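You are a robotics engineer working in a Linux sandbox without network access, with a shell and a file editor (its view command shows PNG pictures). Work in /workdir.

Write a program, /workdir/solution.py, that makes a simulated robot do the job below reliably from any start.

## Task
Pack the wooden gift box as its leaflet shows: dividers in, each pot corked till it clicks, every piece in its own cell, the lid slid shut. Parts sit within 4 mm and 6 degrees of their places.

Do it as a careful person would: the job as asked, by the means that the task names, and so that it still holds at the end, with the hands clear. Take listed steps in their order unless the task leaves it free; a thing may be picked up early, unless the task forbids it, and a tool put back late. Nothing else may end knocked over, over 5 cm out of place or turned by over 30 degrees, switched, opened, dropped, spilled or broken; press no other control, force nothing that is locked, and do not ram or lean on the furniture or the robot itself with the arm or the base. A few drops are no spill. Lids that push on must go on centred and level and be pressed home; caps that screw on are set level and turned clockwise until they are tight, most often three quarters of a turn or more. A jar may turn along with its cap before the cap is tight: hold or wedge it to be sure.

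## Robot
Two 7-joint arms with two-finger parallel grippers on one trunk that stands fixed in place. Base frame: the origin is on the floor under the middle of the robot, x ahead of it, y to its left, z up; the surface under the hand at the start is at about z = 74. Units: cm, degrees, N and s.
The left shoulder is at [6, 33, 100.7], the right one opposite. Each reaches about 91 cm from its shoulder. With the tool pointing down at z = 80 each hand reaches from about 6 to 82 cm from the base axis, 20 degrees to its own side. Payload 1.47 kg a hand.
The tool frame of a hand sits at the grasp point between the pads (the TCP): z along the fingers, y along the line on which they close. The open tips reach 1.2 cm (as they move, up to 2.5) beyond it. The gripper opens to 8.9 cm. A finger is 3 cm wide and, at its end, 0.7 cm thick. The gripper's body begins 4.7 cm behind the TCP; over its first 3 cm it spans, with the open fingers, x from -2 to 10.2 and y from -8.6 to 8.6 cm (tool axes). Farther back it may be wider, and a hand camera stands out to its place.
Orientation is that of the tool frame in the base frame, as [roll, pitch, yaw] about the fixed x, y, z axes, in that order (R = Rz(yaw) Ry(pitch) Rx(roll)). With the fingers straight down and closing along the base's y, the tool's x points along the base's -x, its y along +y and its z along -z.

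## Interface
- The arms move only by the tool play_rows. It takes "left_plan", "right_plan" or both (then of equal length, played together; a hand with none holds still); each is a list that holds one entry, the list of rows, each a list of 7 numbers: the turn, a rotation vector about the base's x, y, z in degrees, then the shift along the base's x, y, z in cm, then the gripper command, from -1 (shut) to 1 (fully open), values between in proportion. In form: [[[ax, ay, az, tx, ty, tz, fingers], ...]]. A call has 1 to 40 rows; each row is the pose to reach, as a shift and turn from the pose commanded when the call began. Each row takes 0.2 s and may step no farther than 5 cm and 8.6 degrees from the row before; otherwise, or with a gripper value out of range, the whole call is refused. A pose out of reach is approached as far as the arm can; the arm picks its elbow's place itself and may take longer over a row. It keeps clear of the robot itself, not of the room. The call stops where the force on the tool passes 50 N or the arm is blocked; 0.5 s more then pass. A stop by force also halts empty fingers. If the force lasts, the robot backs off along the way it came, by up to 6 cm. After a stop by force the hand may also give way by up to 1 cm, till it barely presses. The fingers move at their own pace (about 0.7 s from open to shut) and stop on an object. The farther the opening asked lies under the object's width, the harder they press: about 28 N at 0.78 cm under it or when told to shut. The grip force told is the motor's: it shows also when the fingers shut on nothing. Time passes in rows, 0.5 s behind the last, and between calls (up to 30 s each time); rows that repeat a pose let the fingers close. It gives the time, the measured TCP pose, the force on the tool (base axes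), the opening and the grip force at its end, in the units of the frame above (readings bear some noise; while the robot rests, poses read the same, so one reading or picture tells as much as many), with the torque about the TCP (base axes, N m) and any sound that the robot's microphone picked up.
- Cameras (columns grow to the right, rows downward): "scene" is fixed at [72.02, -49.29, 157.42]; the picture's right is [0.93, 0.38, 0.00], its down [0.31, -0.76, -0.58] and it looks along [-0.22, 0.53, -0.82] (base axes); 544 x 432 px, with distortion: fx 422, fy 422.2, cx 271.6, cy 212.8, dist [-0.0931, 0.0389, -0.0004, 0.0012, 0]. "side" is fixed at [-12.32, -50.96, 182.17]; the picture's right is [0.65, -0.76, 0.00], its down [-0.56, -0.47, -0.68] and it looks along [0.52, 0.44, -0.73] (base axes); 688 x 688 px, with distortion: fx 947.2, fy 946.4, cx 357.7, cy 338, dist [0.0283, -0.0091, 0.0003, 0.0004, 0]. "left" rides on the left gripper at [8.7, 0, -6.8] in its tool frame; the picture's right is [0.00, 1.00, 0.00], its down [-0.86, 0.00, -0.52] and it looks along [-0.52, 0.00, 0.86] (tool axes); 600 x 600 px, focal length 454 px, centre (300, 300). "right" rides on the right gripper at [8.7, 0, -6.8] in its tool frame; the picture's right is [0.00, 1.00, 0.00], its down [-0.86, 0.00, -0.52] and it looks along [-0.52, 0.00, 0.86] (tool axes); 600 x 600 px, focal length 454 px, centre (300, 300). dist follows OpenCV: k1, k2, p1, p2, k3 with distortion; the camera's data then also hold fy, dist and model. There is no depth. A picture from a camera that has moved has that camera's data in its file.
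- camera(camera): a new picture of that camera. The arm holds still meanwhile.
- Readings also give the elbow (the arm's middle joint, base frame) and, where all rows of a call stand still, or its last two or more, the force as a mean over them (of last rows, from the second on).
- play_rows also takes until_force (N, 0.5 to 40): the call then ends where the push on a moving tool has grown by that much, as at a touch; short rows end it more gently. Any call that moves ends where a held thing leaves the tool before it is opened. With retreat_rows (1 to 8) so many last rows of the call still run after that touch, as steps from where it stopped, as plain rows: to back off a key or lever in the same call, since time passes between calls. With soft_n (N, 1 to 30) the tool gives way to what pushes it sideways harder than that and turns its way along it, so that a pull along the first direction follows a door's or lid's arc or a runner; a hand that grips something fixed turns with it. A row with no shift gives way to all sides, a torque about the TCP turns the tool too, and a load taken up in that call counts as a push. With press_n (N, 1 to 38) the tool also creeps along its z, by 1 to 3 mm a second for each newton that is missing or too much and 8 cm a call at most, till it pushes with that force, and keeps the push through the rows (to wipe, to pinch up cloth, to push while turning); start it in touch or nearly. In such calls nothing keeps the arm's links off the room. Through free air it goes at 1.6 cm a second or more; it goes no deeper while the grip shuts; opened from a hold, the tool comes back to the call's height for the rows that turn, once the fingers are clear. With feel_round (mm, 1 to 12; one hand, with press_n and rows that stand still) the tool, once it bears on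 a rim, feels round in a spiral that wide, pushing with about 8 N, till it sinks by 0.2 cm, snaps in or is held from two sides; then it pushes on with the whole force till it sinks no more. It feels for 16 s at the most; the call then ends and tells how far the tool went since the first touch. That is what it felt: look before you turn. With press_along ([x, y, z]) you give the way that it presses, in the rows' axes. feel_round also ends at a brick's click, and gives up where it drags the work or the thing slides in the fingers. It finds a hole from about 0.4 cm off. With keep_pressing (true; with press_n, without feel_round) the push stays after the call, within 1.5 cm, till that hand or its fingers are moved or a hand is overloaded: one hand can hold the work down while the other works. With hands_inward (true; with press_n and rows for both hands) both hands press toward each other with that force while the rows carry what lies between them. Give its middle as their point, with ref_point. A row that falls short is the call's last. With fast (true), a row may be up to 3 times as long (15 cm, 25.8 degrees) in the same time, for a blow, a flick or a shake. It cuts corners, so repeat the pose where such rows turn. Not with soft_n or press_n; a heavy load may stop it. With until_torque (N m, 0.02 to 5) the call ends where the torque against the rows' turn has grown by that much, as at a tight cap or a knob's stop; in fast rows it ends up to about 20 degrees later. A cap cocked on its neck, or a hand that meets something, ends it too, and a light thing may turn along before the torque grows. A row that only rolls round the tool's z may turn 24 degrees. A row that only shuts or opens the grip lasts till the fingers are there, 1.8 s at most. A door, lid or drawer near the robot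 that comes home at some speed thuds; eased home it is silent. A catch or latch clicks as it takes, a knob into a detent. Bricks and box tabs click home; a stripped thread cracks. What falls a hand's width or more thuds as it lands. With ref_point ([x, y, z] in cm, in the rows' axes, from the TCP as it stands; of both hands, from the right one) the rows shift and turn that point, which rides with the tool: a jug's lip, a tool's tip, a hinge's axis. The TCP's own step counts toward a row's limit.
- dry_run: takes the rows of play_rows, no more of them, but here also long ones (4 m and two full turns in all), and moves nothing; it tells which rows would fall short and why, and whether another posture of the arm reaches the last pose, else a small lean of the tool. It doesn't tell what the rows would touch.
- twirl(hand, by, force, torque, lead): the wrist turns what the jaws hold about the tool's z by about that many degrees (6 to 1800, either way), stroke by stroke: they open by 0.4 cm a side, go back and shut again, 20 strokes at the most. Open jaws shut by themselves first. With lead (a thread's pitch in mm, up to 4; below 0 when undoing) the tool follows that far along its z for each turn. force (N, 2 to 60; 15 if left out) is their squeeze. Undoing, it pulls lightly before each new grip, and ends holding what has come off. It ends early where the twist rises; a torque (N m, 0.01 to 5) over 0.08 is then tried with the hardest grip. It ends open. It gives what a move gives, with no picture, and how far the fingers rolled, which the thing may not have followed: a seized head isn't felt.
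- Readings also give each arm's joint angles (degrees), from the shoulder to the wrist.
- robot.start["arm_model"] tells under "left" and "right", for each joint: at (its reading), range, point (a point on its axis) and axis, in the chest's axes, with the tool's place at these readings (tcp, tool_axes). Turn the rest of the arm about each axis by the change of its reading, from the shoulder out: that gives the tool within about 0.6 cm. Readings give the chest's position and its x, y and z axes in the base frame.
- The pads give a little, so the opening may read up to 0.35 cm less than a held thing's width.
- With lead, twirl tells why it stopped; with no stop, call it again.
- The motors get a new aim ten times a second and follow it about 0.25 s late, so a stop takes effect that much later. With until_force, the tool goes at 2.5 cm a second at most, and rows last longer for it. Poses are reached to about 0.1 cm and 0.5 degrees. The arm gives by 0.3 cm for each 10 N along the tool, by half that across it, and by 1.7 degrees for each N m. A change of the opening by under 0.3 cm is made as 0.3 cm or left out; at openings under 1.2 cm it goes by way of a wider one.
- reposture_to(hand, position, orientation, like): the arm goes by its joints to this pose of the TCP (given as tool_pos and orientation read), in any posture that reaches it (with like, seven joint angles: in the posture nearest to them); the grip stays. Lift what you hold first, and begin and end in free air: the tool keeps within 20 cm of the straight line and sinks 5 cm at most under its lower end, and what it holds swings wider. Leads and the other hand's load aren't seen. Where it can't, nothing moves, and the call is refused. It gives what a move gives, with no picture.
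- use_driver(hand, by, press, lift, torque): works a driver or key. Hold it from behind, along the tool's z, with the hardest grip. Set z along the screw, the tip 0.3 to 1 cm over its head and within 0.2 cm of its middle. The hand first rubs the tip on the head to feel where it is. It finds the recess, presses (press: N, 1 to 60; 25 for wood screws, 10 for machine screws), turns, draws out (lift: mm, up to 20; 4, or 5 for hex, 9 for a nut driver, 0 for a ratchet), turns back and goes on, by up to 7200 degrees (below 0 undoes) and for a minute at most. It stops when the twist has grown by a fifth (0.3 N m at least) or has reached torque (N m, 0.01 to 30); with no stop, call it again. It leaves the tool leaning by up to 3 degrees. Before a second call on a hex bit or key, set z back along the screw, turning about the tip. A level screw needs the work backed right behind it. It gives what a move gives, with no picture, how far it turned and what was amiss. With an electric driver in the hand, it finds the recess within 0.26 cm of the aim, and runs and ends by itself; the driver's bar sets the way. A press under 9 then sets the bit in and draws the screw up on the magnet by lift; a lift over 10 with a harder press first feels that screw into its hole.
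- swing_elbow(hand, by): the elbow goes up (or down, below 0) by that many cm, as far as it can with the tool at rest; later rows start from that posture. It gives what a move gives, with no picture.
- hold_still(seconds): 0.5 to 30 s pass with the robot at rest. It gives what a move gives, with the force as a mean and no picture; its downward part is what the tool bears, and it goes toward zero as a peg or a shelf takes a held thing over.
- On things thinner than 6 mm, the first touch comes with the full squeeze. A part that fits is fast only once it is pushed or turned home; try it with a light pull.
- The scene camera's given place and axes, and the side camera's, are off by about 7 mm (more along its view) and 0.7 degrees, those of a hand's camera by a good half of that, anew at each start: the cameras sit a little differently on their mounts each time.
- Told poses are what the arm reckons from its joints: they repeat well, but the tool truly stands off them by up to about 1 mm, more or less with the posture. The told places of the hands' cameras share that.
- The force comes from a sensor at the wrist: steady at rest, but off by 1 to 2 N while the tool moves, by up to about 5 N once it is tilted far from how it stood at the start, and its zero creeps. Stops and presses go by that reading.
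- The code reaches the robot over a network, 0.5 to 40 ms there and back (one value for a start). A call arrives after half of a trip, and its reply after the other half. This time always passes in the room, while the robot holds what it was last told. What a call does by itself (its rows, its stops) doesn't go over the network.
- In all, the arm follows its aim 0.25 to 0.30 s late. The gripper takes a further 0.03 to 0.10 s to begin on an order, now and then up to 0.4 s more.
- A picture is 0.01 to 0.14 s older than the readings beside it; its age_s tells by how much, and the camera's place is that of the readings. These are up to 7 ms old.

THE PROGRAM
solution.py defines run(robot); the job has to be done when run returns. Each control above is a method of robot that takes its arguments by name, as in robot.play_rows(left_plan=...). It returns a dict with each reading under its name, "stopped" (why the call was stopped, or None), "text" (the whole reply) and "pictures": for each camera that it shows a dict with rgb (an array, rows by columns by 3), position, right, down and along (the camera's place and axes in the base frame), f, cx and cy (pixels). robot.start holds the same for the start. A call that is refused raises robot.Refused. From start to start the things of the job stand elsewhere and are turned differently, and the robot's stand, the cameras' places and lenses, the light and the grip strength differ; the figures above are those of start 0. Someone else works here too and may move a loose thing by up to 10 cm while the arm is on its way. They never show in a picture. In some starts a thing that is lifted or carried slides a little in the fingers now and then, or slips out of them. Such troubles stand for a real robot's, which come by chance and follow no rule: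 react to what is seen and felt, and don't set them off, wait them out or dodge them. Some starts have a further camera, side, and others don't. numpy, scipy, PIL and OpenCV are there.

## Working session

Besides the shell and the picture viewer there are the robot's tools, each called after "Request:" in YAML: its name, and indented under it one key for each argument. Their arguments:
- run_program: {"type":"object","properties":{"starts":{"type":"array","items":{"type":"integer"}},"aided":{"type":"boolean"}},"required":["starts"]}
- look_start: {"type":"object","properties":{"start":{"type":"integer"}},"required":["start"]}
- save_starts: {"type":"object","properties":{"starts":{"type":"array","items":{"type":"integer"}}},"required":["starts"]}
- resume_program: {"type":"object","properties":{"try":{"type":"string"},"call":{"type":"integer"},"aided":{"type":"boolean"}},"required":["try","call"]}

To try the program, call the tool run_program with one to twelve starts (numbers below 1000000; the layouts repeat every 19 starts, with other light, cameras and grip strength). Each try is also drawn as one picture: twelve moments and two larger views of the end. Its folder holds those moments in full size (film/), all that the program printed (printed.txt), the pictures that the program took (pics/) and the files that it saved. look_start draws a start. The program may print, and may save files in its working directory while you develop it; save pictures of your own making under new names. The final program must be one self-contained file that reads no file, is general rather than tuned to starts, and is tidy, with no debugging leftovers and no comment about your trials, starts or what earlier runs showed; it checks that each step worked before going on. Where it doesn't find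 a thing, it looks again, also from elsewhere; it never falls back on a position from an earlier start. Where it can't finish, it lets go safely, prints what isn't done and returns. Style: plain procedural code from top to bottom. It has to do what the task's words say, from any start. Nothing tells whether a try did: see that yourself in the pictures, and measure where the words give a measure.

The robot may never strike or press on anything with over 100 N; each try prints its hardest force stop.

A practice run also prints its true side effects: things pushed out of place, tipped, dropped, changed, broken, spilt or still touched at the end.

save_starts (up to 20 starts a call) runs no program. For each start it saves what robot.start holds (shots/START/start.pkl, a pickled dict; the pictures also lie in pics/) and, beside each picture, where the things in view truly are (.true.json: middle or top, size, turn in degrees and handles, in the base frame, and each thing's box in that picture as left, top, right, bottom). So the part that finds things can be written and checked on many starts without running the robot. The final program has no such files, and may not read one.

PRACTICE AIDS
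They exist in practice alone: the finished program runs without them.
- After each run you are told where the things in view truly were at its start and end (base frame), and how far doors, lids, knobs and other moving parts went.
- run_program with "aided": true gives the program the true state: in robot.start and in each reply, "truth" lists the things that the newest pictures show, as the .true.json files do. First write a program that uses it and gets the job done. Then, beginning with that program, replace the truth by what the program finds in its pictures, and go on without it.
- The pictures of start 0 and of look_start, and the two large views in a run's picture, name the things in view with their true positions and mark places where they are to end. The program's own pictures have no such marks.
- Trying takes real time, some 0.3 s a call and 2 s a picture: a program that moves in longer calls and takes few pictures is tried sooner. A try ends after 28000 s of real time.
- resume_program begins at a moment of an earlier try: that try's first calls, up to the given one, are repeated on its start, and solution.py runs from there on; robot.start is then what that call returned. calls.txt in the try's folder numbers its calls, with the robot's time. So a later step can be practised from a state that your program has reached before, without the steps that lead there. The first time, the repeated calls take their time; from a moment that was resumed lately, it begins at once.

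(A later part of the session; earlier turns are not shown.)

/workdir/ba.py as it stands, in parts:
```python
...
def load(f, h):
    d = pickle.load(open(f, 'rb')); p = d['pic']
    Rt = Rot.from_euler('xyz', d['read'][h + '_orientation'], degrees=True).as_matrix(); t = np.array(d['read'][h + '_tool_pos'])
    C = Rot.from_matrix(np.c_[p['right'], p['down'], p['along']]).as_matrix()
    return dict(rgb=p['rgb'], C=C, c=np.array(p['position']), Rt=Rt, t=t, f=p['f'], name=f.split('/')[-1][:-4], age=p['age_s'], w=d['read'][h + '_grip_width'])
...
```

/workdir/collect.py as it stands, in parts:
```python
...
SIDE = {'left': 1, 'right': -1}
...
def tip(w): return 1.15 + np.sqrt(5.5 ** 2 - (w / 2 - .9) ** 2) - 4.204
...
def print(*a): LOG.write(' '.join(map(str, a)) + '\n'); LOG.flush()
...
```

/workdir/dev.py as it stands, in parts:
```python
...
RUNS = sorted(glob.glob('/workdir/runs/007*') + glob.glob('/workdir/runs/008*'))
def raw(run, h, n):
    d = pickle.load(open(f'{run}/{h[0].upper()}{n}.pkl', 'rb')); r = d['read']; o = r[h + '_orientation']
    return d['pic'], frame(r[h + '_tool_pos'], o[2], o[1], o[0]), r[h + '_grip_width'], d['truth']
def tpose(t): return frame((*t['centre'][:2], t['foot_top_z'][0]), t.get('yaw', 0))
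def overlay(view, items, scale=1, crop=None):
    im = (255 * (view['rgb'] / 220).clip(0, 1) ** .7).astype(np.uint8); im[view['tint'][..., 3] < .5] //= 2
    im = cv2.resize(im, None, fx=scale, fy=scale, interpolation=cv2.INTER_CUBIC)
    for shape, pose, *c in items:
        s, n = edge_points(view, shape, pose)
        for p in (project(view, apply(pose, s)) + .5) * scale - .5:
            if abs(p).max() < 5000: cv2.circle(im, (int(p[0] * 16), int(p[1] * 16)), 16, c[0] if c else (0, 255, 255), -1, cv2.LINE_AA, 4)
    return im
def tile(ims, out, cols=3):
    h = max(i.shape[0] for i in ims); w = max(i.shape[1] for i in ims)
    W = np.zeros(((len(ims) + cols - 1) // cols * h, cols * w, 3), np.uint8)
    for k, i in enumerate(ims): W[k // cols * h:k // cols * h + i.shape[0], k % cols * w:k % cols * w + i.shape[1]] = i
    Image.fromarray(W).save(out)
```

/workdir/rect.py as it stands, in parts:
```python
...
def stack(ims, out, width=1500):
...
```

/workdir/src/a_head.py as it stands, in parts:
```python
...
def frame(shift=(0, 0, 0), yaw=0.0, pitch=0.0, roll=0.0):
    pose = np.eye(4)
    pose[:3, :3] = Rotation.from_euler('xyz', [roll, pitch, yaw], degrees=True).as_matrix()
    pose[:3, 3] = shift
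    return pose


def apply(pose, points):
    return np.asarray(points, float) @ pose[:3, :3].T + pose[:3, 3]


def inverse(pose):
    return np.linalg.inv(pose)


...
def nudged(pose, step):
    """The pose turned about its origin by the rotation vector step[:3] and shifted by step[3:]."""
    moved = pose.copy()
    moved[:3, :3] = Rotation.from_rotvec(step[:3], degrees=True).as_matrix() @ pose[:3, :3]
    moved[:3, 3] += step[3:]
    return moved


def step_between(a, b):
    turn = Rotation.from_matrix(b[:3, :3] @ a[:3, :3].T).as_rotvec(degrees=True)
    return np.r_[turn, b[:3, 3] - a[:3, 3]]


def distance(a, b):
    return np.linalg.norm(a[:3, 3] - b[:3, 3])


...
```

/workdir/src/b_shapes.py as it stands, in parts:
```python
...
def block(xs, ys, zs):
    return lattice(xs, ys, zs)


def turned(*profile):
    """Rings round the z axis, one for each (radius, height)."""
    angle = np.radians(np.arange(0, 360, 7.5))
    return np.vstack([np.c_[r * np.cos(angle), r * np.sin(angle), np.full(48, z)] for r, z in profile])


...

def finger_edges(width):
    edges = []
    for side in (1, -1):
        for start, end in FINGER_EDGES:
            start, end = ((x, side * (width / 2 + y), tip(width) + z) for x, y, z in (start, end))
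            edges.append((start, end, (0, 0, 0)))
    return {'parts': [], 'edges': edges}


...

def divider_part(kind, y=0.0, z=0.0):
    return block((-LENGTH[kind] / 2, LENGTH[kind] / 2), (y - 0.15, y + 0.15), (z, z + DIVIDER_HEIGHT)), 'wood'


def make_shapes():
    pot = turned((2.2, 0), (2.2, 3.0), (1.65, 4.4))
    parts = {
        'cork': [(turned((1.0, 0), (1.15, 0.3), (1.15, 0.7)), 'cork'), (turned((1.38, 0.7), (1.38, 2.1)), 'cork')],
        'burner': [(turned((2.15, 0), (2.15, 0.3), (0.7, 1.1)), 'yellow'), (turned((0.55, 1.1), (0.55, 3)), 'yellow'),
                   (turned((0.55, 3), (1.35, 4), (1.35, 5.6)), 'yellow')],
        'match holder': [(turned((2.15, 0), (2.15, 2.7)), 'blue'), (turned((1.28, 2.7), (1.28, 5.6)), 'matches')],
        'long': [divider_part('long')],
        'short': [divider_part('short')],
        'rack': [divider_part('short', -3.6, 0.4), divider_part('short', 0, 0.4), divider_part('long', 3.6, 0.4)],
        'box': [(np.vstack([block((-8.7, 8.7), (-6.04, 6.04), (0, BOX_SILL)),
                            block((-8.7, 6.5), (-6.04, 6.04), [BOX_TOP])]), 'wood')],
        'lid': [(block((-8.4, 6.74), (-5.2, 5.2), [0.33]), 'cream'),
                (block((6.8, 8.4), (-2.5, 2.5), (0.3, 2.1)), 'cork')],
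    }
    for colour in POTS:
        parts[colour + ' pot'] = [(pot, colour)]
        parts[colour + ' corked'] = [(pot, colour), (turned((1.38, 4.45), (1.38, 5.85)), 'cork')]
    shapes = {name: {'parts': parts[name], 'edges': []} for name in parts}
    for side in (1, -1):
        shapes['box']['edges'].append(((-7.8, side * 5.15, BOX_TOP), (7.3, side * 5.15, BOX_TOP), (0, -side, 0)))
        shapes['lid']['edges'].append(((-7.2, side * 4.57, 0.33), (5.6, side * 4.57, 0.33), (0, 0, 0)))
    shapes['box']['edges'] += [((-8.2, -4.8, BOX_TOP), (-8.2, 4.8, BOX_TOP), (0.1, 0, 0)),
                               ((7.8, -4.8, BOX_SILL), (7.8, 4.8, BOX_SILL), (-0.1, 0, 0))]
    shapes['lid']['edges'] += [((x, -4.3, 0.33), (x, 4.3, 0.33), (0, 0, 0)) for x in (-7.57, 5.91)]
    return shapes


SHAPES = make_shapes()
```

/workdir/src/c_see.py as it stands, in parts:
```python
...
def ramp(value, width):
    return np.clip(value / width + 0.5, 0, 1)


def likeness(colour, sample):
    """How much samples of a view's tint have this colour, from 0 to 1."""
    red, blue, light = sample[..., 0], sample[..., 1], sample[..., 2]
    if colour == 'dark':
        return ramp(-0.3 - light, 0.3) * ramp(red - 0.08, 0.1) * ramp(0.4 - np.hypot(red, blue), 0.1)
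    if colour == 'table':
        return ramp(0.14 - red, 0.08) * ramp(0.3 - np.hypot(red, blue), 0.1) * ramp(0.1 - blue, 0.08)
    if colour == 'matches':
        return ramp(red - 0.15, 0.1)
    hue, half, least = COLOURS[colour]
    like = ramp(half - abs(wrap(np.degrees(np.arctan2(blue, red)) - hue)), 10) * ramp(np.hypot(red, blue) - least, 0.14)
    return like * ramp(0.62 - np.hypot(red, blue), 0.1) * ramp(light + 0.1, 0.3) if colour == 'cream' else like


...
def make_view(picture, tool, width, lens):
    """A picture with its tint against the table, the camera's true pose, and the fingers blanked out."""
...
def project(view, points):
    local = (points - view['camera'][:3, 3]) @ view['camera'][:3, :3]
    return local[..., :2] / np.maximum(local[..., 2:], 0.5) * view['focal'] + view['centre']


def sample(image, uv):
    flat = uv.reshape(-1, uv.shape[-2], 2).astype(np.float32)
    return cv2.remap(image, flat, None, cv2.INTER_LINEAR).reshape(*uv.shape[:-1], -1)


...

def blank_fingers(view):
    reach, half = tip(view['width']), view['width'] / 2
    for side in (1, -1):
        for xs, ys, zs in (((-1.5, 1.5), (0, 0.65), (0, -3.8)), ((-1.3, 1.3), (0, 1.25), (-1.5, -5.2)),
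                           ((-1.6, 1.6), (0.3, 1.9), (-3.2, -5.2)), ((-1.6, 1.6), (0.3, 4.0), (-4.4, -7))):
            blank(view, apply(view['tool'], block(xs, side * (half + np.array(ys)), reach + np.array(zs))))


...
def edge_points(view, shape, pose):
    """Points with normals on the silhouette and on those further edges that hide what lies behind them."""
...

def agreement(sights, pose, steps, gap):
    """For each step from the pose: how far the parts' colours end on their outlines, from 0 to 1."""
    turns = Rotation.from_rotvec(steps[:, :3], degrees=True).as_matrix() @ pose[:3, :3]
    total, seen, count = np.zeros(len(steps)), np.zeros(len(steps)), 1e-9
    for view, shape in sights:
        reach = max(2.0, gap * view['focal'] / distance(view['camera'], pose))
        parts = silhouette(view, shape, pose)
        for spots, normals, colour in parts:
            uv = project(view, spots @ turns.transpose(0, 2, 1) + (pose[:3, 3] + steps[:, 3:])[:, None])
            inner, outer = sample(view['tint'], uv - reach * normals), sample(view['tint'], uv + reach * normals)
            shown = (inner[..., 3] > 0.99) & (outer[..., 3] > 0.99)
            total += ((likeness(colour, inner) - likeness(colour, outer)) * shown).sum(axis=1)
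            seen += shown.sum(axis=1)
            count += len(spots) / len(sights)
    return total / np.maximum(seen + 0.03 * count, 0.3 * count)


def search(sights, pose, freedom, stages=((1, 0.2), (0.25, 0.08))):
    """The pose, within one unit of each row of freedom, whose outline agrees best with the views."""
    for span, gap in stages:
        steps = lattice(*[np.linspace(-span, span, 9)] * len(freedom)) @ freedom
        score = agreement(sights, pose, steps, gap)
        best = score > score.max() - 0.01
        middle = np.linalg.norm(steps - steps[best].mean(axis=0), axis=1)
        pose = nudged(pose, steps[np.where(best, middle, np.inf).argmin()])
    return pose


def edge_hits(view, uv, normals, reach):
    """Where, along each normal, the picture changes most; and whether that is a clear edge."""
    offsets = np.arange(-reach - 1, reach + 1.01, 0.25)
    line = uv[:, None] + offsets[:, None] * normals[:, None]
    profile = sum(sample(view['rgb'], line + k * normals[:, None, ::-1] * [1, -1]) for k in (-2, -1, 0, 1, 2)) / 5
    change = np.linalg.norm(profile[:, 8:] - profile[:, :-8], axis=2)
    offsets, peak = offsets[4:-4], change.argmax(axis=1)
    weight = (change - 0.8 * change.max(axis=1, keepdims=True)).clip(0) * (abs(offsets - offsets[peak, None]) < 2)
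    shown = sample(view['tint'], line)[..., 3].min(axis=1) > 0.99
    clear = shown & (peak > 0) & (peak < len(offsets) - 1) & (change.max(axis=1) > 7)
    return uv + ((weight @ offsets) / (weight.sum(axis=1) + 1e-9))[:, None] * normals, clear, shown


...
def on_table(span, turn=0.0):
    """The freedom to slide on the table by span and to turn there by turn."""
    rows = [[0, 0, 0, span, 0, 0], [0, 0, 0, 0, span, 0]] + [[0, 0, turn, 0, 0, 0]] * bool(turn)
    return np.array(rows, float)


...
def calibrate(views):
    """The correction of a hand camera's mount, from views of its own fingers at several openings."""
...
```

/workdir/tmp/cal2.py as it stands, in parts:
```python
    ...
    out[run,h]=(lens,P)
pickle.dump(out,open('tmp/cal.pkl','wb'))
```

```bash
cd /workdir; cat > tmp/cal3.py <<'E'
exec(open('dev.py').read())
def FE(q):
    zt,xb,y0,xn,yo,xs,ys,zf,k=q[:9]
    return [((-1,y0,zt),(1,y0,zt)),((xb,y0,-.5),(xb,y0,-2.4)),((xn,yo,-.4),(xn,yo,-1.2)),((xs,ys,-1.9),(xs,ys,-2.7)),((1.4,.25,zf),(1.4,.48,zf))]
q=np.array([-.05,-1.45,0,1.5,.62,1.25,1.18,0.05,0,0,0])
C=pickle.load(open('tmp/cal.pkl','rb'))
V=[]
for (run,h),(lens,P) in C.items():
    V+=[make_view(*raw(run,h,n)[:3],lens) for n in ('s0','f0','f1','s1')]
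for v in V: v['tint']=v['tint'][...,3:].repeat(4,2).astype(np.uint8)
def pts(q,w):
    E=np.array(FE(q)); t=np.linspace(0,1,8)[:,None]
    P=np.vstack([a+(b-a)*t for a,b in E]); P=P+[0,w/2+q[8]*(w-4.5)/4,tip(w)+q[9]*(w-4.5)/4+q[10]*((w-4.5)/4)**2]
    return np.vstack([P,P*[1,-1,1]])
for reach in (8,4,3):
    pairs=[]
    for v in V:
        uv=project(v,apply(v['tool'],pts(q,v['width']))); d=uv.reshape(-1,8,2); d=d[:,-1]-d[:,0]; n=np.repeat(d[:,::-1]*[1,-1]/np.linalg.norm(d,axis=1)[:,None],8,0)
        hit,clear,_=edge_hits(v,uv,n,reach); pairs.append((v,hit,n,clear))
    res=lambda q:np.array([((project(v,apply(v['tool'],pts(q,v['width'])))-h)*n).sum(1)*c for v,h,n,c in pairs])
    r=least_squares(lambda q:res(q).ravel(),q,loss='cauchy',f_scale=1.5); q=r.x
print(np.round(q,3).tolist())
R=res(q); R[R==0]=np.nan; R=np.nanmedian(R.reshape(24,4,10,8),3)
print(np.nanmedian(R,0)); print(np.nanstd(R,0)); print(R[:6,1])
E
python3 tmp/cal3.py 2>&1 | grep -v Warn
```

```text
  R=res(q); R[R==0]=np.nan; R=np.nanmedian(R.reshape(24,4,10,8),3)
[0.375, -1.996, 0.125, 1.222, 0.856, 0.331, 1.609, 0.06, 0.102, -0.02, -0.003]
[[ 0.27  0.17  0.19 -0.37  0.18 -0.3   0.38  0.06  0.19  0.1 ]
 [ 0.12  0.3   0.05  0.05  0.35  0.15  0.2   0.06  0.34  0.15]
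 [-0.25  0.12  0.4   0.38  0.06 -0.16  0.51 -0.23 -0.33 -0.23]
 [ 0.29  0.2   0.03  0.87  0.25  0.3   0.22  0.18  0.43  0.44]]
[[1.39 1.51 1.55 1.61 1.4  1.3  1.5  1.29 1.06 1.4 ]
 [1.34 1.29 1.28 1.44 1.1  1.2  1.29 1.21 1.35 1.01]
 [1.41 1.39 1.39 1.45 1.16 1.44 1.51 1.37 1.37 1.18]
 [1.39 1.65 1.63 2.02 1.34 1.68 1.58 1.5  1.57 1.1 ]]
[[-2.33  1.76  2.18  2.14 -0.34 -0.94  1.44  1.63  1.49  0.39]
 [-2.7   2.61  2.76  2.5   0.37 -2.66  2.47   nan   nan -1.59]
 [ 0.66  0.32  0.11  0.05   nan -1.15  1.29  0.68  1.26  1.6 ]
 [ 0.37  0.86 -1.66 -2.26 -2.27  2.44 -2.41 -1.53 -1.76  1.22]
 [ 0.1  -0.51 -0.36 -0.62 -0.46  0.27  0.2   0.06  0.34  0.47]
 [ 0.04 -1.51 -1.08 -2.1  -2.31  0.24 -0.02  0.89  0.89  0.95]]
```

```bash
cd /workdir; sed -i 's/w\/2+q\[8\]\*(w-4.5)\/4,tip(w)+q\[9\]\*(w-4.5)\/4+q\[10\]\*((w-4.5)\/4)\*\*2/w\/2,tip(w)/; s/print(np.nanmedian(R,0)).*/print(np.nanmedian(R,0))/' tmp/cal3.py; cat >> tmp/cal3.py <<'E'
FINGER_EDGES=FE(q); B=SHAPES['box']
for (run,h),(lens,P) in C.items():
    L={**lens,'mount':np.eye(4)}
    V=[make_view(*raw(run,h,n)[:3],L) for n in ('s0','f0','f1','s1')]
    for v in V[2:]: v['camera']=V[0]['tool']@inverse(v['tool'])@v['camera']; v['tool']=V[0]['tool']
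    L['mount'],met=calibrate(V)
    V=[make_view(*raw(run,h,n)[:3],L) for n in 'b0 b1 b2 b3'.split()]
    for v in V: blank_fingers(v)
    E=np.array([step_between(P,fit([v],B,P,on_table(.4,2))[0])[2:5] for v in V])
    print(run[-7:],h[0],step_between(lens['mount'],L['mount']),round(met,2),abs(E).max(0))
E
python3 tmp/cal3.py 2>&1 | grep -v -e Warn -e R=res
```

```text
[-0.025, -1.509, 0.019, 1.563, 0.715, 0.753, 1.415, 0.05, 0.0, 0.0, 0.0]
[[-0.01  0.14  0.48  0.44  0.58 -0.25  0.68  0.53  0.83 -0.29]
 [ 0.31  0.2   0.16  0.34  0.1  -0.15  0.12  0.03  0.18  0.42]
 [-0.73  0.6   0.6   0.62 -0.56 -0.04  0.06 -0.01 -0.26  0.51]
 [-0.09  0.27  0.35  0.87  0.66  0.05  0.25 -0.16 -0.27 -0.07]]
_start1 l [ 0.32 -0.1   0.21  0.07  0.06 -0.05] 0.93 [0.3  0.14 0.07]
_start1 r [-0.24 -0.04  0.29  0.11 -0.06  0.03] 0.82 [0.26 0.11 0.13]
_start2 l [ 0.18 -0.23 -0.15  0.06 -0.02  0.04] 0.76 [0.18 0.08 0.09]
_start2 r [-0.53 -0.38  0.42  0.04 -0.06 -0.03] 0.62 [0.57 0.26 0.3 ]
_start3 l [-0.7   0.01  0.08  0.01 -0.11  0.11] 0.62 [0.13 0.26 0.29]
_start3 r [ 0.51  0.28  0.45 -0.05  0.13 -0.04] 0.83 [0.31 0.21 0.23]
_start4 l [ 0.28  0.1  -0.07 -0.06  0.03 -0.03] 0.93 [0.22 0.11 0.12]
_start4 r [-0.6   0.15 -0.14 -0.02 -0.08  0.02] 0.54 [0.31 0.21 0.21]
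start10 l [ 0.43  0.04 -0.47 -0.08  0.07  0.03] 0.73 [0.48 0.18 0.24]
start10 r [-0.43  0.45  0.42 -0.17 -0.1   0.01] 0.73 [0.26 0.08 0.11]
start11 l [-0.13  0.06  0.28 -0.04  0.02  0.02] 0.91 [0.27 0.09 0.11]
start11 r [-0.47 -0.27 -0.15  0.04 -0.09 -0.02] 0.6 [0.08 0.15 0.16]
start13 l [-0.2  -0.16 -0.13  0.04 -0.03  0.03] 0.88 [0.08 0.08 0.11]
start13 r [-0.38 -0.26  0.01  0.06 -0.04  0.03] 0.7 [0.16 0.16 0.17]
start17 l [-0.31  0.57 -0.14 -0.11 -0.08  0.01] 0.67 [0.47 0.1  0.14]
start17 r [-0.09 -0.22  0.04  0.02 -0.01  0.05] 0.63 [0.21 0.07 0.08]
start18 l [-0.35 -0.2   0.25  0.01 -0.1   0.22] 0.82 [0.47 0.14 0.12]
start18 r [-0.99  0.74 -0.36 -0.19 -0.18  0.01] 0.62 [0.61 0.3  0.35]
_start6 l [ 0.13 -0.18  0.01  0.05  0.01 -0.01] 0.74 [0.11 0.05 0.06]
_start6 r [ 0.12 -0.2   0.21  0.03 -0.01 -0.02] 0.9 [0.39 0.1  0.05]
_start8 l [-0.96 -0.16  0.07  0.07 -0.16  0.06] 0.7 [0.26 0.31 0.37]
_start8 r [ 0.11 -0.27  0.03  0.09  0.03  0.03] 0.7 [0.2  0.03 0.06]
_start9 l [-0.17  0.08 -0.09  0.01 -0.03  0.03] 0.81 [0.13 0.06 0.06]
_start9 r [-0.39  0.03  0.25  0.02 -0.08 -0.01] 0.73 [0.3  0.09 0.13]
```

```bash
cd /workdir
python3 - <<'E'
s=open('src/b_shapes.py').read()
a=s.index('def finger_edges'); b=s.index('def divider_part')
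s=s[:a]+s[b:]
open('src/b_shapes.py','w').write(s)
s=open('src/c_see.py').read()
a=s.index('def edge_hits'); 
s=s[:a]+'''def edge_hits(view, shape, pose, reach):
    """Edge points of the shape, their normals, and where along these the picture changes most; also how many show."""
    spots, normals = edge_points(view, shape, pose)
    uv, offsets = project(view, apply(pose, spots)), np.arange(-reach - 1, reach + 1.01, 0.25)
    line = uv[:, None] + offsets[:, None] * normals[:, None]
    profile = sum(sample(view['rgb'], line + k * normals[:, None, ::-1] * [1, -1]) for k in (-2, -1, 0, 1, 2)) / 5
    change = np.linalg.norm(profile[:, 8:] - profile[:, :-8], axis=2)
    offsets, peak = offsets[4:-4], change.argmax(axis=1)
    weight = (change - 0.8 * change.max(axis=1, keepdims=True)).clip(0) * (abs(offsets - offsets[peak, None]) < 2)
    hits = uv + ((weight @ offsets) / (weight.sum(axis=1) + 1e-9))[:, None] * normals
    shown = sample(view['tint'], line)[..., 3].min(axis=1) > 0.99
    clear = shown & (peak > 0) & (peak < len(offsets) - 1) & (change.max(axis=1) > 7)
    return spots[clear], normals[clear], hits[clear], shown.sum()


def misses(view, pose, found):
    spots, normals, hits, _ = found
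    return ((project(view, apply(pose, spots)) - hits) * normals).sum(axis=1)


def refine(views, shape, pose, freedom):
    """Draw the shape's edges onto those in the views. Returns the pose and the share of edge points met."""
    amounts = np.zeros(len(freedom))
    for reach in (4, 2.5, 2):
        found = [edge_hits(view, shape, nudged(pose, amounts @ freedom), reach) for view in views]

        def errors(trial):
            moved = nudged(pose, trial @ freedom)
            return np.concatenate([misses(view, moved, f) for view, f in zip(views, found)] + [trial * 0.5])
        result = least_squares(errors, amounts, loss='cauchy', f_scale=0.6, xtol=1e-4, ftol=1e-4)
        amounts = result.x
    met = (abs(result.fun[:-len(freedom)]) < 1).sum() / (sum(f[3] for f in found) + 5)
    return nudged(pose, amounts @ freedom), met


def on_table(span, turn=0.0):
    """The freedom to slide on the table by span and to turn there by turn."""
    rows = [[0, 0, 0, span, 0, 0], [0, 0, 0, 0, span, 0]] + [[0, 0, turn, 0, 0, 0]] * bool(turn)
    return np.array(rows, float)


def fit(views, shape, pose, freedom):
    """The best pose near the given one, with a score from 0 to 1 for its colours and its edges."""
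    pose, met = refine(views, shape, search(views, shape, pose, freedom), freedom)
    return pose, (agreement(views, shape, pose, np.zeros((1, 6)), 0.1)[0] + met) / 2


def calibrate(views, box):
    """Fit the mount of one hand's camera and the box's pose together. Returns both and the share of edges met."""
    shape, slide = SHAPES['box'], on_table(1, 1)
    values = np.zeros(9)
    for span, reach in ((1.6, 2), (0.5, 2), (0, 4), (0, 2.5), (0, 2)):
        found = []
        for view in views:
            view = {**view, 'camera': view['camera'] @ nudged(np.eye(4), values[:6])}
            pose = nudged(box, values[6:] @ slide)
            if span:
                pose = search([view], shape, pose, np.eye(6)[3:] * span)
                pose, _ = refine([view], shape, pose, np.diag([1, 1, 1, 0.5, 0.5, 0.5]))
            found.append(edge_hits(view, shape, pose, reach))

        def errors(trial):
            mount, pose = nudged(np.eye(4), trial[:6]), nudged(box, trial[6:] @ slide)
            return np.concatenate([misses({**view, 'camera': view['camera'] @ mount}, pose, f)
                                   for view, f in zip(views, found)] + [trial * 0.5])
        result = least_squares(errors, values, loss='cauchy', f_scale=2 if span else 0.6, ftol=1e-5)
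        values = result.x
    met = (abs(result.fun[:-9]) < 1).sum() / (sum(f[3] for f in found) + 50)
    return nudged(np.eye(4), values[:6]), nudged(box, values[6:] @ slide), met


# ---------------------------------------------------------------- finding things on the table

CELL = 0.4
GRID = np.stack(np.meshgrid(np.arange(16, 96, CELL), np.arange(-64, 64, CELL), indexing='ij'), axis=-1)


def from_above(views, colour, height):
    """On the grid at this height over the table: the sum of the views' likeness to the colour, and their number."""
    points = np.dstack([GRID, np.full(GRID.shape[:2], TABLE + height)])
    total, count = np.zeros((2, *GRID.shape[:2]), np.float32)
    for view in views:
        tint = sample(view['tint'], project(view, points))
        total += likeness(colour, tint) * (tint[..., 3] > 0.99)
        count += tint[..., 3] > 0.99
    return total, count


def stencil(shape, colour, yaw, band):
    """A filter that answers to the parts of this colour: a band inside their footprint less a band outside."""
    size = int((max(np.hypot(p[:, 0], p[:, 1]).max() for p, _ in shape['parts']) + 2 * band) / CELL) + 1
    inside = np.zeros((2 * size + 1, 2 * size + 1), np.uint8)
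    for points in (p for p, part_colour in shape['parts'] if part_colour == colour):
        corners = (apply(frame(yaw=yaw), points)[:, 1::-1] / CELL + size) * 16
        cv2.fillConvexPoly(inside, cv2.convexHull(corners.round().astype(np.int32)), 1, shift=4)
    inner = (inside > 0) & (ndimage.distance_transform_edt(inside) * CELL <= band)
    outer = (inside == 0) & (ndimage.distance_transform_edt(1 - inside) * CELL <= band + CELL)
    return (inner / inner.sum() - outer / outer.sum()).astype(np.float32)


def candidates(views, name, count):
    """Rough poses of the places that look most like this shape from above."""
    shape = SHAPES[name]
    points, colour = shape['parts'][0]
    total, seen = from_above(views, colour, 1.2 if name in ROUND else points[:, 2].mean())
    like = total / np.maximum(seen, 1)
    yaws = [0] if name in ROUND else np.arange(0, 360 if name == 'rack' else 180, 6)
    band = {'lid': 0.8, 'rack': 0.8, 'box': 2.5}.get(name, 1.5)
    answers = np.array([cv2.filter2D(like, -1, stencil(shape, colour, yaw, band)) for yaw in yaws])
    best = answers.max(axis=0)
    peaks = np.argwhere((best == ndimage.maximum_filter(best, 9)) & (best > 0.12))
    peaks = sorted(map(tuple, peaks), key=lambda at: -best[at])[:count]
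    return [frame((*GRID[at], TABLE), yaws[answers[:, at[0], at[1]].argmax()]) for at in peaks]


def best_views(views, shape, pose, count=4):
    """The views that show most of the shape, from close by and from above."""
    points = apply(pose, np.vstack([p[::max(1, len(p) // 12)] for p, _ in shape['parts']]))

    def worth(view):
        shown = (sample(view['tint'], project(view, points))[:, 3] > 0.99).mean()
        away = view['camera'][:3, 3] - pose[:3, 3]
        return shown ** 2 * away[2] ** 2 / np.linalg.norm(away) ** 2.5
    return sorted(views, key=worth)[-count:]


def find(views, name, count=3):
    """All fits of the upright shape at its candidate places, as (pose, score), the best first."""
    shape, found = SHAPES[name], []
    for rough in candidates(views, name, count):
        near = best_views(views, shape, rough)
        for flip in (0, 180) if name in ('box', 'lid') else (0,):
            start = rough @ frame(yaw=flip)
            found.append(fit(near, shape, start, on_table(1.2, 0 if name in ROUND else 6)))
    return sorted(found, key=lambda f: -f[1])

'''
s=s.replace('''def agreement(sights, pose, steps, gap):''','def agreement(views, shape, pose, steps, gap):').replace('    for view, shape in sights:\n        reach','    for view in views:\n        reach').replace('len(spots) / len(sights)','len(spots) / len(views)')
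s=s.replace('def search(sights, pose, freedom, stages=((1, 0.2), (0.25, 0.08))):','def search(views, shape, pose, freedom):').replace('for span, gap in stages:','for span, gap in ((1, 0.2), (0.25, 0.08)):').replace('agreement(sights, pose, steps, gap)','agreement(views, shape, pose, steps, gap)')
s=s.replace('''    if colour == 'dark':
        return ramp(-0.3 - light, 0.3) * ramp(red - 0.08, 0.1) * ramp(0.4 - np.hypot(red, blue), 0.1)
''','').replace('def blank_fingers(view):','def blank_fingers(view, margin):').replace('reach + np.array(zs))))','reach + np.array(zs))), margin)')
open('src/c_see.py','w').write(s)
s=open('src/b_shapes.py').read()
s=s.replace("SHAPES = make_shapes()\n","SHAPES = make_shapes()\nROUND = set(SHAPES) - {'long', 'short', 'rack', 'box', 'lid'}\n")
open('src/b_shapes.py','w').write(s)
E
cat > tmp/det.py <<'E'
exec(open('dev.py').read())
C=pickle.load(open('tmp/cal.pkl','rb'))
NAMES={'box':'gift box','lid':'sliding lid','rack':'short divider','red pot':'red pot','green pot':'green pot','yellow pot':'yellow pot','purple pot':'purple pot','burner':'brass burner','match holder':'match holder','cork':'cork'}
for run in RUNS:
    V=[];TR=[];t0=time.time()
    for h in SIDE:
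        for n in 's0 s1 s2 b0 b1 b2 b3'.split():
            d=raw(run,h,n); v=make_view(*d[:3],C[run,h][0]); blank_fingers(v,4); V.append(v); TR+=d[3]
    o=[]
    for name,tn in NAMES.items():
        T=[tpose(t) for t in TR if t['name']==tn]
        F=find(V,name,10 if name=='cork' else 3)
        e=[min(np.linalg.norm((p-t)[:2,3]) for t in T) for p,s in F]
        ok=[k<.3 and (name not in('box','lid') or abs(step_between(f[0],T[0])[2])<5) for k,f in zip(e,F)]
        good=[f[1] for f,k in zip(F,ok) if k]; bad=[f[1] for f,k in zip(F,ok) if not k]
        o.append(f"{name[:3]}{len(good) if name=='cork' else ''} {min(good,default=0)*100:.0f}/{max(bad,default=0)*100:.0f}" + ('' if ok and ok[0] else '!!'))
    print(run[-7:],'  '.join(o),round(time.time()-t0,1))
E
python3 tmp/det.py
```

```text
_start1 box 61/37  lid 87/69  rac 65/21  red 70/31  gre 42/0  yel 58/37  pur 54/0  bur 60/31  mat 72/10  cor4 77/33 2.4
_start2 box 90/63  lid 76/60  rac 67/23  red 56/28  gre 46/0  yel 54/36  pur 58/0  bur 58/29  mat 47/12  cor4 63/36 2.4
_start3 box 81/58  lid 78/48  rac 38/25  red 83/25  gre 41/0  yel 64/41  pur 75/0  bur 65/28  mat 61/12  cor4 63/32 2.3
_start4 box 82/60  lid 82/70  rac 65/38  red 67/27  gre 55/0  yel 53/32  pur 61/0  bur 66/28  mat 67/5  cor4 60/42 2.3
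start10 box 75/52  lid 0/70!!  rac 55/24  red 58/29  gre 36/0  yel 0/51!!  pur 60/0  bur 0/52!!  mat 0/54!!  cor3 58/47 2.4
start11 box 82/62  lid 86/64  rac 55/22  red 49/28  gre 41/0  yel 70/39  pur 58/0  bur 66/25  mat 71/4  cor4 77/37 2.3
start13 box 85/58  lid 93/75  rac 60/27  red 74/25  gre 55/0  yel 69/33  pur 80/0  bur 59/31  mat 79/7  cor4 72/37 2.3
start17 box 77/62  lid 86/70  rac 56/20  red 58/22  gre 56/0  yel 48/37  pur 59/0  bur 73/29  mat 71/9  cor4 80/32 2.3
start18 box 90/63  lid 65/46  rac 41/15  red 62/35  gre 38/0  yel 48/31  pur 41/0  bur 50/25  mat 54/9  cor4 53/32 2.3
_start6 box 72/44  lid 73/61  rac 61/22  red 64/22  gre 41/7  yel 48/38  pur 59/0  bur 57/33  mat 65/12  cor4 53/31 2.2
_start8 box 84/66  lid 90/73  rac 64/24  red 65/27  gre 47/0  yel 58/32  pur 61/0  bur 61/29  mat 80/8  cor4 75/34 2.4
_start9 box 90/65  lid 88/69  rac 66/20  red 81/26  gre 50/0  yel 59/36  pur 65/0  bur 59/31  mat 68/8  cor4 78/45 2.4
```

```bash
cd /workdir; cat > tmp/ov.py <<'E'
exec(open('dev.py').read())
C=pickle.load(open('tmp/cal.pkl','rb'))
NAMES={'lid':'sliding lid','rack':'short divider','red pot':'red pot','green pot':'green pot','yellow pot':'yellow pot','purple pot':'purple pot','burner':'brass burner','match holder':'match holder','cork':'cork'}
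ims=[]
for run in ['/workdir/runs/008_start10','/workdir/runs/008_start18']:
    V=[];TR=[]
    for h in SIDE:
        for n in 's0 s1 s2 b0 b1 b2 b3'.split():
            d=raw(run,h,n); v=make_view(*d[:3],C[run,h][0]); blank_fingers(v,4); v['n']=h[0]+n; V.append(v); TR+=d[3]
    for name,tn in NAMES.items():
        T=[tpose(t) for t in TR if t['name']==tn]
        P,s=find(V,name)[0]; t=min(T,key=lambda t:distance(t,P)); near=best_views(V,SHAPES[name],P)
        print(name,step_between(t,P)[3:5],[(v['n'],int(100*agreement([v],SHAPES[name],P,np.zeros((1,6)),.1)[0]),int(100*refine([v],SHAPES[name],P,on_table(.001))[1])) for v in near])
        v=near[-1]; k=1 if name in('lid','rack') else 3; im=overlay(v,[(SHAPES[name],P)],k); u=(project(v,P[:3,3]+[0,0,2])*k).astype(int)
        ims.append(np.pad(im,((130,130),(130,130),(0,0)))[u[1]:u[1]+260,u[0]:u[0]+260])
tile(ims,'tmp/a.png',6)
E
python3 tmp/ov.py
```

```text
lid [ 0.29 -0.17] [('rs1', 88, 85), ('rb1', 82, 91), ('rs2', 68, 67), ('rs0', 43, 37)]
rack [ 0.06 -0.15] [('lb0', 56, 73), ('lb1', 46, 64), ('ls1', 49, 83), ('ls2', 54, 77)]
red pot [-0.13 -0.04] [('lb2', 54, 43), ('ls1', 89, 75), ('rs0', 46, 29), ('rs1', 68, 36)]
green pot [0.07 0.01] [('lb1', 10, 33), ('lb2', 13, 32), ('rs1', 47, 40), ('ls1', 51, 61)]
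yellow pot [-0.18 -0.26] [('lb1', 25, 34), ('ls0', 74, 47), ('rs1', 71, 74), ('ls1', 49, 25)]
purple pot [ 0.02 -0.06] [('ls1', 90, 72), ('lb1', 51, 41), ('lb3', 36, 41), ('lb0', 49, 91)]
burner [ 0.32 -0.08] [('rb0', 69, 52), ('rb1', 62, 40), ('rs0', 45, 30), ('rs2', 55, 31)]
match holder [ 0.22 -0.29] [('lb3', 13, 21), ('rs1', 90, 44), ('rs2', 87, 57), ('rs0', 65, 24)]
cork [ 0.11 -0.15] [('rb1', 76, 80), ('rs1', 95, 70), ('rs0', 48, 29), ('rs2', 92, 77)]
lid [-0.13  0.17] [('lb3', 56, 51), ('rb1', 55, 28), ('rs1', 86, 92), ('rs2', 78, 92)]
rack [-0.08  0.14] [('lb0', 51, 69), ('lb1', 27, 41), ('ls0', 40, 65), ('ls2', 58, 75)]
red pot [-0.07  0.08] [('lb0', 33, 15), ('rb0', 84, 77), ('rb2', 55, 75), ('rb3', 60, 83)]
green pot [0.03 0.08] [('lb1', 19, 34), ('ls1', 51, 32), ('ls0', 50, 54), ('ls2', 31, 22)]
yellow pot [-0.06  0.17] [('rb2', 34, 78), ('ls2', 26, 23), ('rb1', 26, 69), ('rb0', 16, 84)]
purple pot [ 0.1  -0.07] [('rb2', 12, 35), ('lb1', 14, 32), ('ls1', 45, 18), ('ls0', 76, 77)]
burner [-0.05  0.15] [('rb0', 49, 34), ('ls1', 65, 30), ('rs1', 74, 79), ('rs2', 35, 34)]
match holder [0.18 0.11] [('rb0', 58, 28), ('ls1', 68, 41), ('lb0', 67, 38), ('ls2', 71, 49)]
cork [-0.1   0.28] [('ls1', 39, 13), ('rs1', 87, 33), ('rs0', 95, 54), ('rs2', 90, 78)]
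```

View /workdir/tmp/a.png

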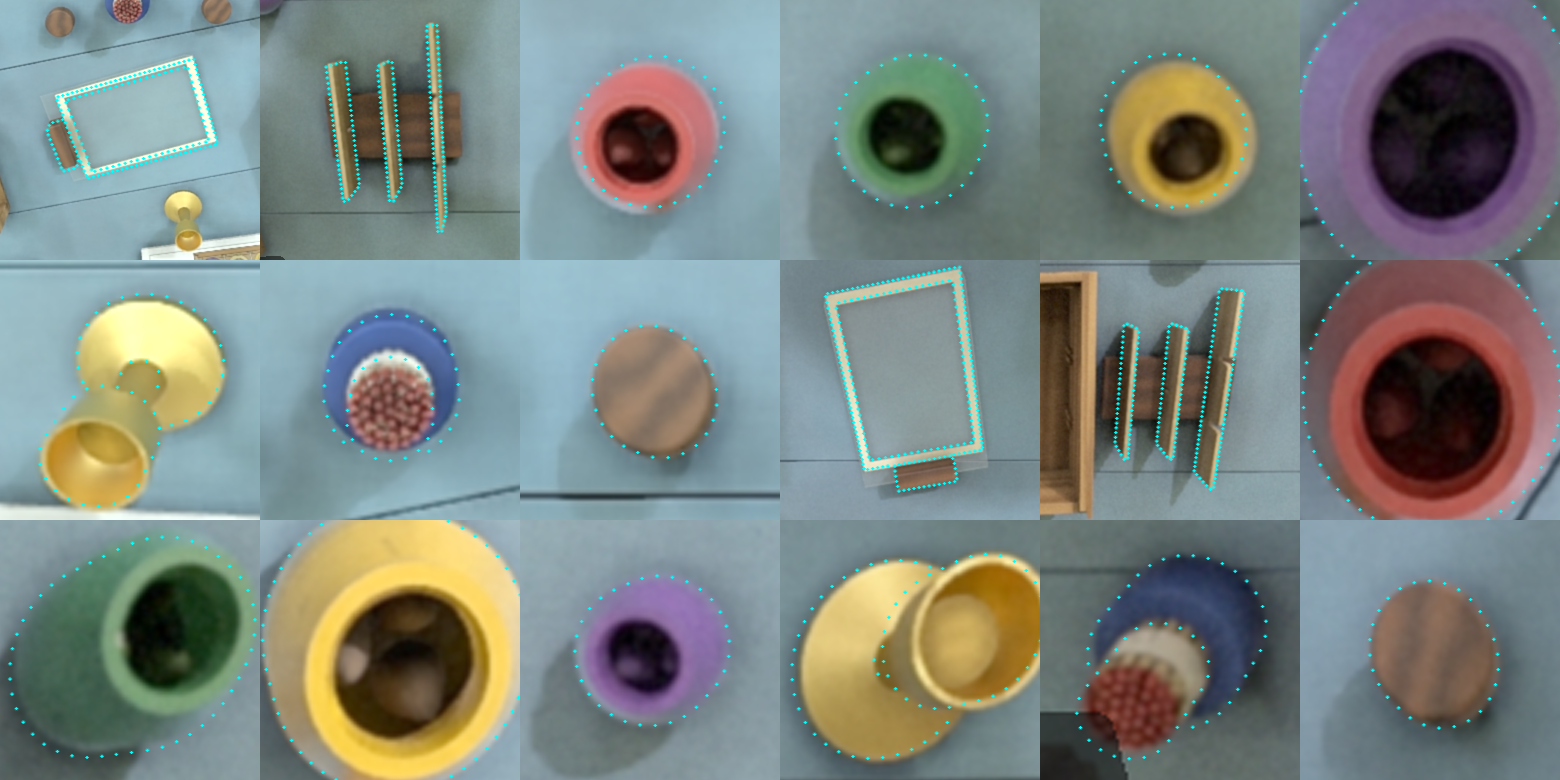

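```bash
cd /workdir; cat > tmp/prof.py <<'E'
exec(open('dev.py').read())
C=pickle.load(open('tmp/cal.pkl','rb'))
NAMES={'sliding lid':'lid','long divider':'long','short divider':'short','red pot':'red pot','green pot':'green pot','yellow pot':'yellow pot','purple pot':'purple pot','brass burner':'burner','match holder':'match holder','cork':'cork'}
E={};RES={}
for run in RUNS:
    for f in sorted(glob.glob(run+'/?p*a.pkl')):
        h='left' if '/Lp' in f else 'right'; d=raw(run,h,f.split('/')[-1][1:-4]); v=make_view(*d[:3],C[run,h][0]); blank_fingers(v,4)
        for t in d[3]:
            if t['name'] not in NAMES or t.get('tilt',0)>3: continue
            n=NAMES[t['name']]; T=tpose(t); dist=np.linalg.norm((T-v['tool'])[:2,3])
            if dist>(8.5 if n=='lid' else 4 if n=='short' else 1): continue
            P,s=fit([v],SHAPES[n],T,on_table(.8,0 if n in ROUND else 4))
            e=step_between(T,P); E.setdefault(n,[]).append([*(v['tool'][:3,:3].T@e[3:])[:2],e[2],s,agreement([v],SHAPES[n],P,np.zeros((1,6)),.2)[0]])
            fd=edge_hits(v,SHAPES[n],P,6); m=-misses(v,P,fd)*np.linalg.norm(apply(P,fd[0])-v['camera'][:3,3],axis=1)/454
            RES.setdefault('pot' if 'pot' in n else n,[]).append(np.c_[fd[0][:,2],m])
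for n,e in E.items(): e=np.array(e); print(n,len(e),'mean',e.mean(0),'sd',e.std(0)[:3],'max',abs(e).max(0)[:3],'min',e.min(0)[3:])
for n,r in RES.items():
    r=np.vstack(r); k=np.round(r[:,0]*2)/2
    print(n,[(float(z),int((k==z).sum()),round(float(np.median(r[k==z,1])),2)) for z in np.unique(k) if (k==z).sum()>10])
E
python3 tmp/prof.py
```

```text
long 12 mean [-0.1   0.02 -0.01  0.8   0.87] sd [0.14 0.08 0.22] max [0.37 0.15 0.49] min [0.73 0.78]
short 12 mean [-0.    0.05  0.33  0.56  0.76] sd [0.04 0.11 0.83] max [0.06 0.26 2.18] min [0.4  0.56]
red pot 12 mean [-0.01 -0.01  0.    0.67  0.88] sd [0.07 0.05 0.  ] max [0.12 0.09 0.  ] min [0.59 0.77]
green pot 12 mean [-0.04  0.03  0.    0.55  0.79] sd [0.07 0.04 0.  ] max [0.15 0.12 0.  ] min [0.41 0.57]
purple pot 11 mean [-0.03 -0.    0.    0.68  0.88] sd [0.06 0.06 0.  ] max [0.19 0.12 0.  ] min [0.59 0.76]
cork 46 mean [0.07 0.01 0.   0.76 0.96] sd [0.07 0.07 0.  ] max [0.2  0.32 0.  ] min [0.61 0.92]
yellow pot 11 mean [-0.04 -0.02  0.    0.61  0.77] sd [0.07 0.05 0.  ] max [0.17 0.11 0.  ] min [0.56 0.61]
burner 11 mean [-0.06 -0.02  0.    0.64  0.67] sd [0.04 0.04 0.  ] max [0.12 0.1  0.  ] min [0.58 0.61]
match holder 11 mean [-0.08  0.01  0.    0.59  0.94] sd [0.07 0.03 0.  ] max [0.17 0.06 0.  ] min [0.55 0.9 ]
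lid 9 mean [-0.04  0.02  0.21  0.65  0.7 ] sd [0.06 0.07 0.3 ] max [0.15 0.11 0.65] min [0.48 0.61]
long [(0.0, 469, -0.0), (0.5, 13, -0.02), (1.0, 14, 0.0), (1.5, 15, -0.01), (2.0, 14, 0.0), (2.5, 16, 0.01), (3.0, 14, 0.01), (3.5, 867, 0.0)]
short [(0.0, 451, -0.08), (1.0, 12, 0.01), (1.5, 13, 0.0), (2.0, 14, 0.0), (2.5, 15, 0.01), (3.0, 13, -0.01), (3.5, 486, -0.0)]
pot [(0.0, 1254, -0.05), (0.5, 108, 0.01), (1.0, 106, 0.01), (1.5, 110, 0.01), (2.0, 108, 0.01), (2.5, 98, 0.01), (3.0, 721, 0.02), (3.5, 114, -0.04), (4.0, 120, -0.01), (4.5, 929, -0.01)]
cork [(0.5, 925, -0.02), (1.0, 142, -0.0), (1.5, 129, -0.0), (2.0, 1242, -0.02)]
burner [(0.0, 290, -0.04), (0.5, 189, 0.01), (1.0, 87, 0.15), (4.0, 208, -0.0), (4.5, 36, -0.05), (5.0, 26, -0.02), (5.5, 292, -0.02)]
match holder [(0.0, 283, -0.0), (0.5, 22, -0.01), (1.0, 22, -0.0), (1.5, 23, 0.0), (2.0, 22, 0.01), (2.5, 399, -0.11), (3.0, 30, 0.03), (3.5, 32, 0.05), (4.0, 28, 0.05), (4.5, 35, 0.04), (5.0, 26, -0.02), (5.5, 230, -0.11)]
lid [(0.5, 1017, -0.01), (1.0, 20, -0.01), (1.5, 20, -0.02), (2.0, 540, -0.02)]
```

```bash
cd /workdir; python3 - <<'E'
s=open('src/b_shapes.py').read()
s=s.replace("pot = turned((2.2, 0), (2.2, 3.0), (1.65, 4.4))","pot = turned((2.15, 0), (2.21, 0.3), (2.21, 2.95), (1.64, 4.4))")
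s=s.replace("(turned((1.38, 0.7), (1.38, 2.1)), 'cork')","(turned((1.37, 0.7), (1.37, 2.08)), 'cork')").replace("(1.38, 4.45), (1.38, 5.85)","(1.37, 4.45), (1.37, 5.83)")
s=s.replace("turned((2.15, 0), (2.15, 0.3), (0.7, 1.1))","turned((2.12, 0), (2.15, 0.3), (0.9, 1.1))").replace("(1.35, 4), (1.35, 5.6)","(1.35, 4), (1.33, 5.6)")
s=s.replace("[(turned((2.15, 0), (2.15, 2.7)), 'blue'), (turned((1.28, 2.7), (1.28, 5.6)), 'matches')]","[(turned((2.15, 0), (2.15, 2.2), (1.85, 2.7)), 'blue'),\n                         (turned((1.31, 2.7), (1.31, 5.2), (1.15, 5.6)), 'matches')]")
s=s.replace("""        'box': [(np""","""        'stand': [(block((-2.6, 2.6), (-5.1, 5.1), (0, 1.3)), 'cork')],
        'box': [(np""").replace("'rack', 'box', 'lid'}","'rack', 'stand', 'box', 'lid'}")
s+='''# For each kind of shape: the height of the finger tips over its foot, and its width there.
GRIPS = {'cork': (0.7, 2.74), 'pot': (1.2, 4.4), 'corked': (4.55, 2.74), 'burner': (3.3, 2.75), 'holder': (3.3, 2.6),
         'long': (1.3, 0.3), 'short': (1.3, 0.3), 'lid': (0.5, 1.6), 'box': (5.0, 0.9)}
# Where each piece goes, in the box's axes (x points to the end where the lid enters), in the leaflet's order.
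DIVIDERS = {'long divider': (0, 0), 'first short divider': (-2.65, 90), 'second short divider': (2.65, 90)}
CELLS = {'red pot': (-5.2, 2.65), 'green pot': (5.2, 2.65), 'burner': (0, -2.65), 'match holder': (0, 2.65),
         'yellow pot': (-5.2, -2.65), 'purple pot': (5.2, -2.65)}
LID_SHUT, LID_OUT = 0.25, 16.65

'''
open('src/b_shapes.py','w').write(s)
s=open('src/c_see.py').read()
s=s.replace("np.zeros((1, 6)), 0.1)[0] + met) / 2","np.zeros((1, 6)), 0.18)[0] + met) / 2")
s=s.replace('''        return ramp(0.14 - red, 0.08) * ramp(0.3 - np.hypot(red, blue), 0.1) * ramp(0.1 - blue, 0.08)
''','''        return ramp(0.13 - abs(red), 0.06) * ramp(0.17 - abs(blue + 0.1), 0.06) * ramp(light + 0.8 - 2 * blue, 0.2)
    if colour == 'paper':
        return ramp(red - 0.13, 0.06) * ramp(0.42 - np.hypot(red, blue), 0.1) * ramp(light + 0.3, 0.2)
''')
a=s.index('def find(views')
s=s[:a]+'''def judge(views, shape, pose, freedom):
    """Fit in all views, then score each on its own, as they differ a little; the worst is left out."""
    pose, _ = fit(views, shape, pose, freedom)
    scores = sorted(fit([view], shape, pose, on_table(0.3))[1] for view in views)
    return pose, np.mean(scores[len(scores) > 2:])


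def find(views, name, count=3):
    """The fits of the upright shape at its candidate places, as (pose, score), the best first."""
    shape, found = SHAPES[name], []
    for rough in candidates(views, name, count):
        near = best_views(views, shape, rough)
        for flip in (0, 180) if name in ('box', 'lid') else (0,):
            found.append(judge(near, shape, rough @ frame(yaw=flip), on_table(1.2, 0 if name in ROUND else 6)))
    return sorted(found, key=lambda f: -f[1])

'''
open('src/c_see.py','w').write(s)
E
sed -i 's/k<.3 and/k<.5 and/' tmp/det.py; python3 tmp/det.py; python3 -c "
import pickle; d=pickle.load(open('runs/008_start6/Ls0.pkl','rb')); print(d['read'].keys()); print(d['read']['text'])"; grep -h -i -m3 'heard' runs/005_start0/printed.txt | cut -c1-300
```

```text
_start1 box 88/63  lid 90/73  rac 69/25  red 76/17  gre 53/0  yel 70/53  pur 78/0  bur 70/42  mat 85/7  cor4 80/39 3.6
_start2 box 92/71  lid 88/71  rac 70/15  red 77/26  gre 54/0  yel 68/52  pur 71/0  bur 71/38  mat 79/5  cor4 77/39 3.5
_start3 box 94/74  lid 86/58  rac 40/26  red 85/26  gre 55/0  yel 78/48  pur 85/0  bur 67/42  mat 81/4  cor4 86/35 3.5
_start4 box 93/76  lid 88/71  rac 67/26  red 78/32  gre 54/0  yel 58/46  pur 69/0  bur 68/40  mat 80/5  cor4 71/40 3.5
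start10 box 91/75  lid 90/73  rac 69/30  red 82/30  gre 51/0  yel 78/47  pur 78/0  bur 68/42  mat 84/7  cor4 81/39 3.6
start11 box 88/72  lid 89/67  rac 63/27  red 77/17  gre 58/0  yel 80/44  pur 66/0  bur 69/31  mat 79/2  cor4 80/35 3.5
start13 box 90/73  lid 91/76  rac 66/23  red 83/31  gre 64/0  yel 81/52  pur 84/0  bur 66/38  mat 86/8  cor4 78/43 3.5
start17 box 92/74  lid 87/71  rac 63/29  red 73/20  gre 66/0  yel 65/58  pur 66/0  bur 75/38  mat 81/11  cor4 82/40 3.7
start18 box 90/73  lid 89/59  rac 45/29  red 85/23  gre 53/0  yel 61/56  pur 66/0  bur 74/37  mat 78/4  cor4 78/42 3.8
_start6 box 90/74  lid 87/76  rac 64/23  red 80/29  gre 48/11  yel 62/54  pur 77/16  bur 68/39  mat 78/9  cor4 76/36 3.7
_start8 box 92/79  lid 90/73  rac 67/21  red 76/27  gre 58/0  yel 74/51  pur 71/0  bur 69/36  mat 84/6  cor4 84/41 3.8
_start9 box 93/75  lid 88/67  rac 69/23  red 84/29  gre 58/0  yel 65/47  pur 67/0  bur 63/40  mat 78/3  cor4 51/38 3.9
dict_keys(['stopped', 'text', 'time', 'left_tool_pos', 'left_orientation', 'left_wrist_force', 'left_moment', 'left_grip_width', 'left_gripper_force', 'left_joint angles', 'left_elbow', 'right_tool_pos', 'right_orientation', 'right_wrist_force', 'right_moment', 'right_grip_width', 'right_gripper_force', 'right_joint angles', 'right_elbow', "left joints allow a turn about the tool's z of", 'chest position', 'chest axes', 'truth'])
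time: 5.7
left_tool_pos: [44.09, 30.0, 110.03]
left_orientation: [-180.0, -14.9, -168.2]
left_wrist_force: [0.1, -0.5, 0.2]
left_moment: [0.06, 0.0, -0.02]
left_grip_width: 8.89
left_gripper_force: 0.0
left_joint angles: [6.4, -5.9, -4.1, 99.8, 3.3, 100.4, -165.5]
left_elbow: [8.2, 33.1, 130.4]
right_tool_pos: [29.98, -48.0, 104.02]
right_orientation: [179.8, 0.0, 120.0]
right_wrist_force: [0.0, 0.1, 0.0]
right_moment: [-0.02, -0.01, -0.01]
right_grip_width: 8.89
right_gripper_force: 0.0
right_joint angles: [-32.4, -39.1, 0.2, 138.7, 0.3, 80.3, -152.3]
right_elbow: [-6.21, -25.3, 126.7]
left joints allow a turn about the tool's z of: [10.0, -340.0]
chest position: [0.01, 0.02, 100.71]
chest axes: [[1.0, 0.0, 0.0], [0.0, 1.0, 0.0], [0.0, 0.0, 1.0]]
press t 82.5 [41.19, 28.95, 80.83] [179.9, 0.0, -170.0] F [-11.9, 1.6, 30.7] M [0.02, 0.33, 0.0] w 2.76 27.8 None {'heard': 'snap'}
```

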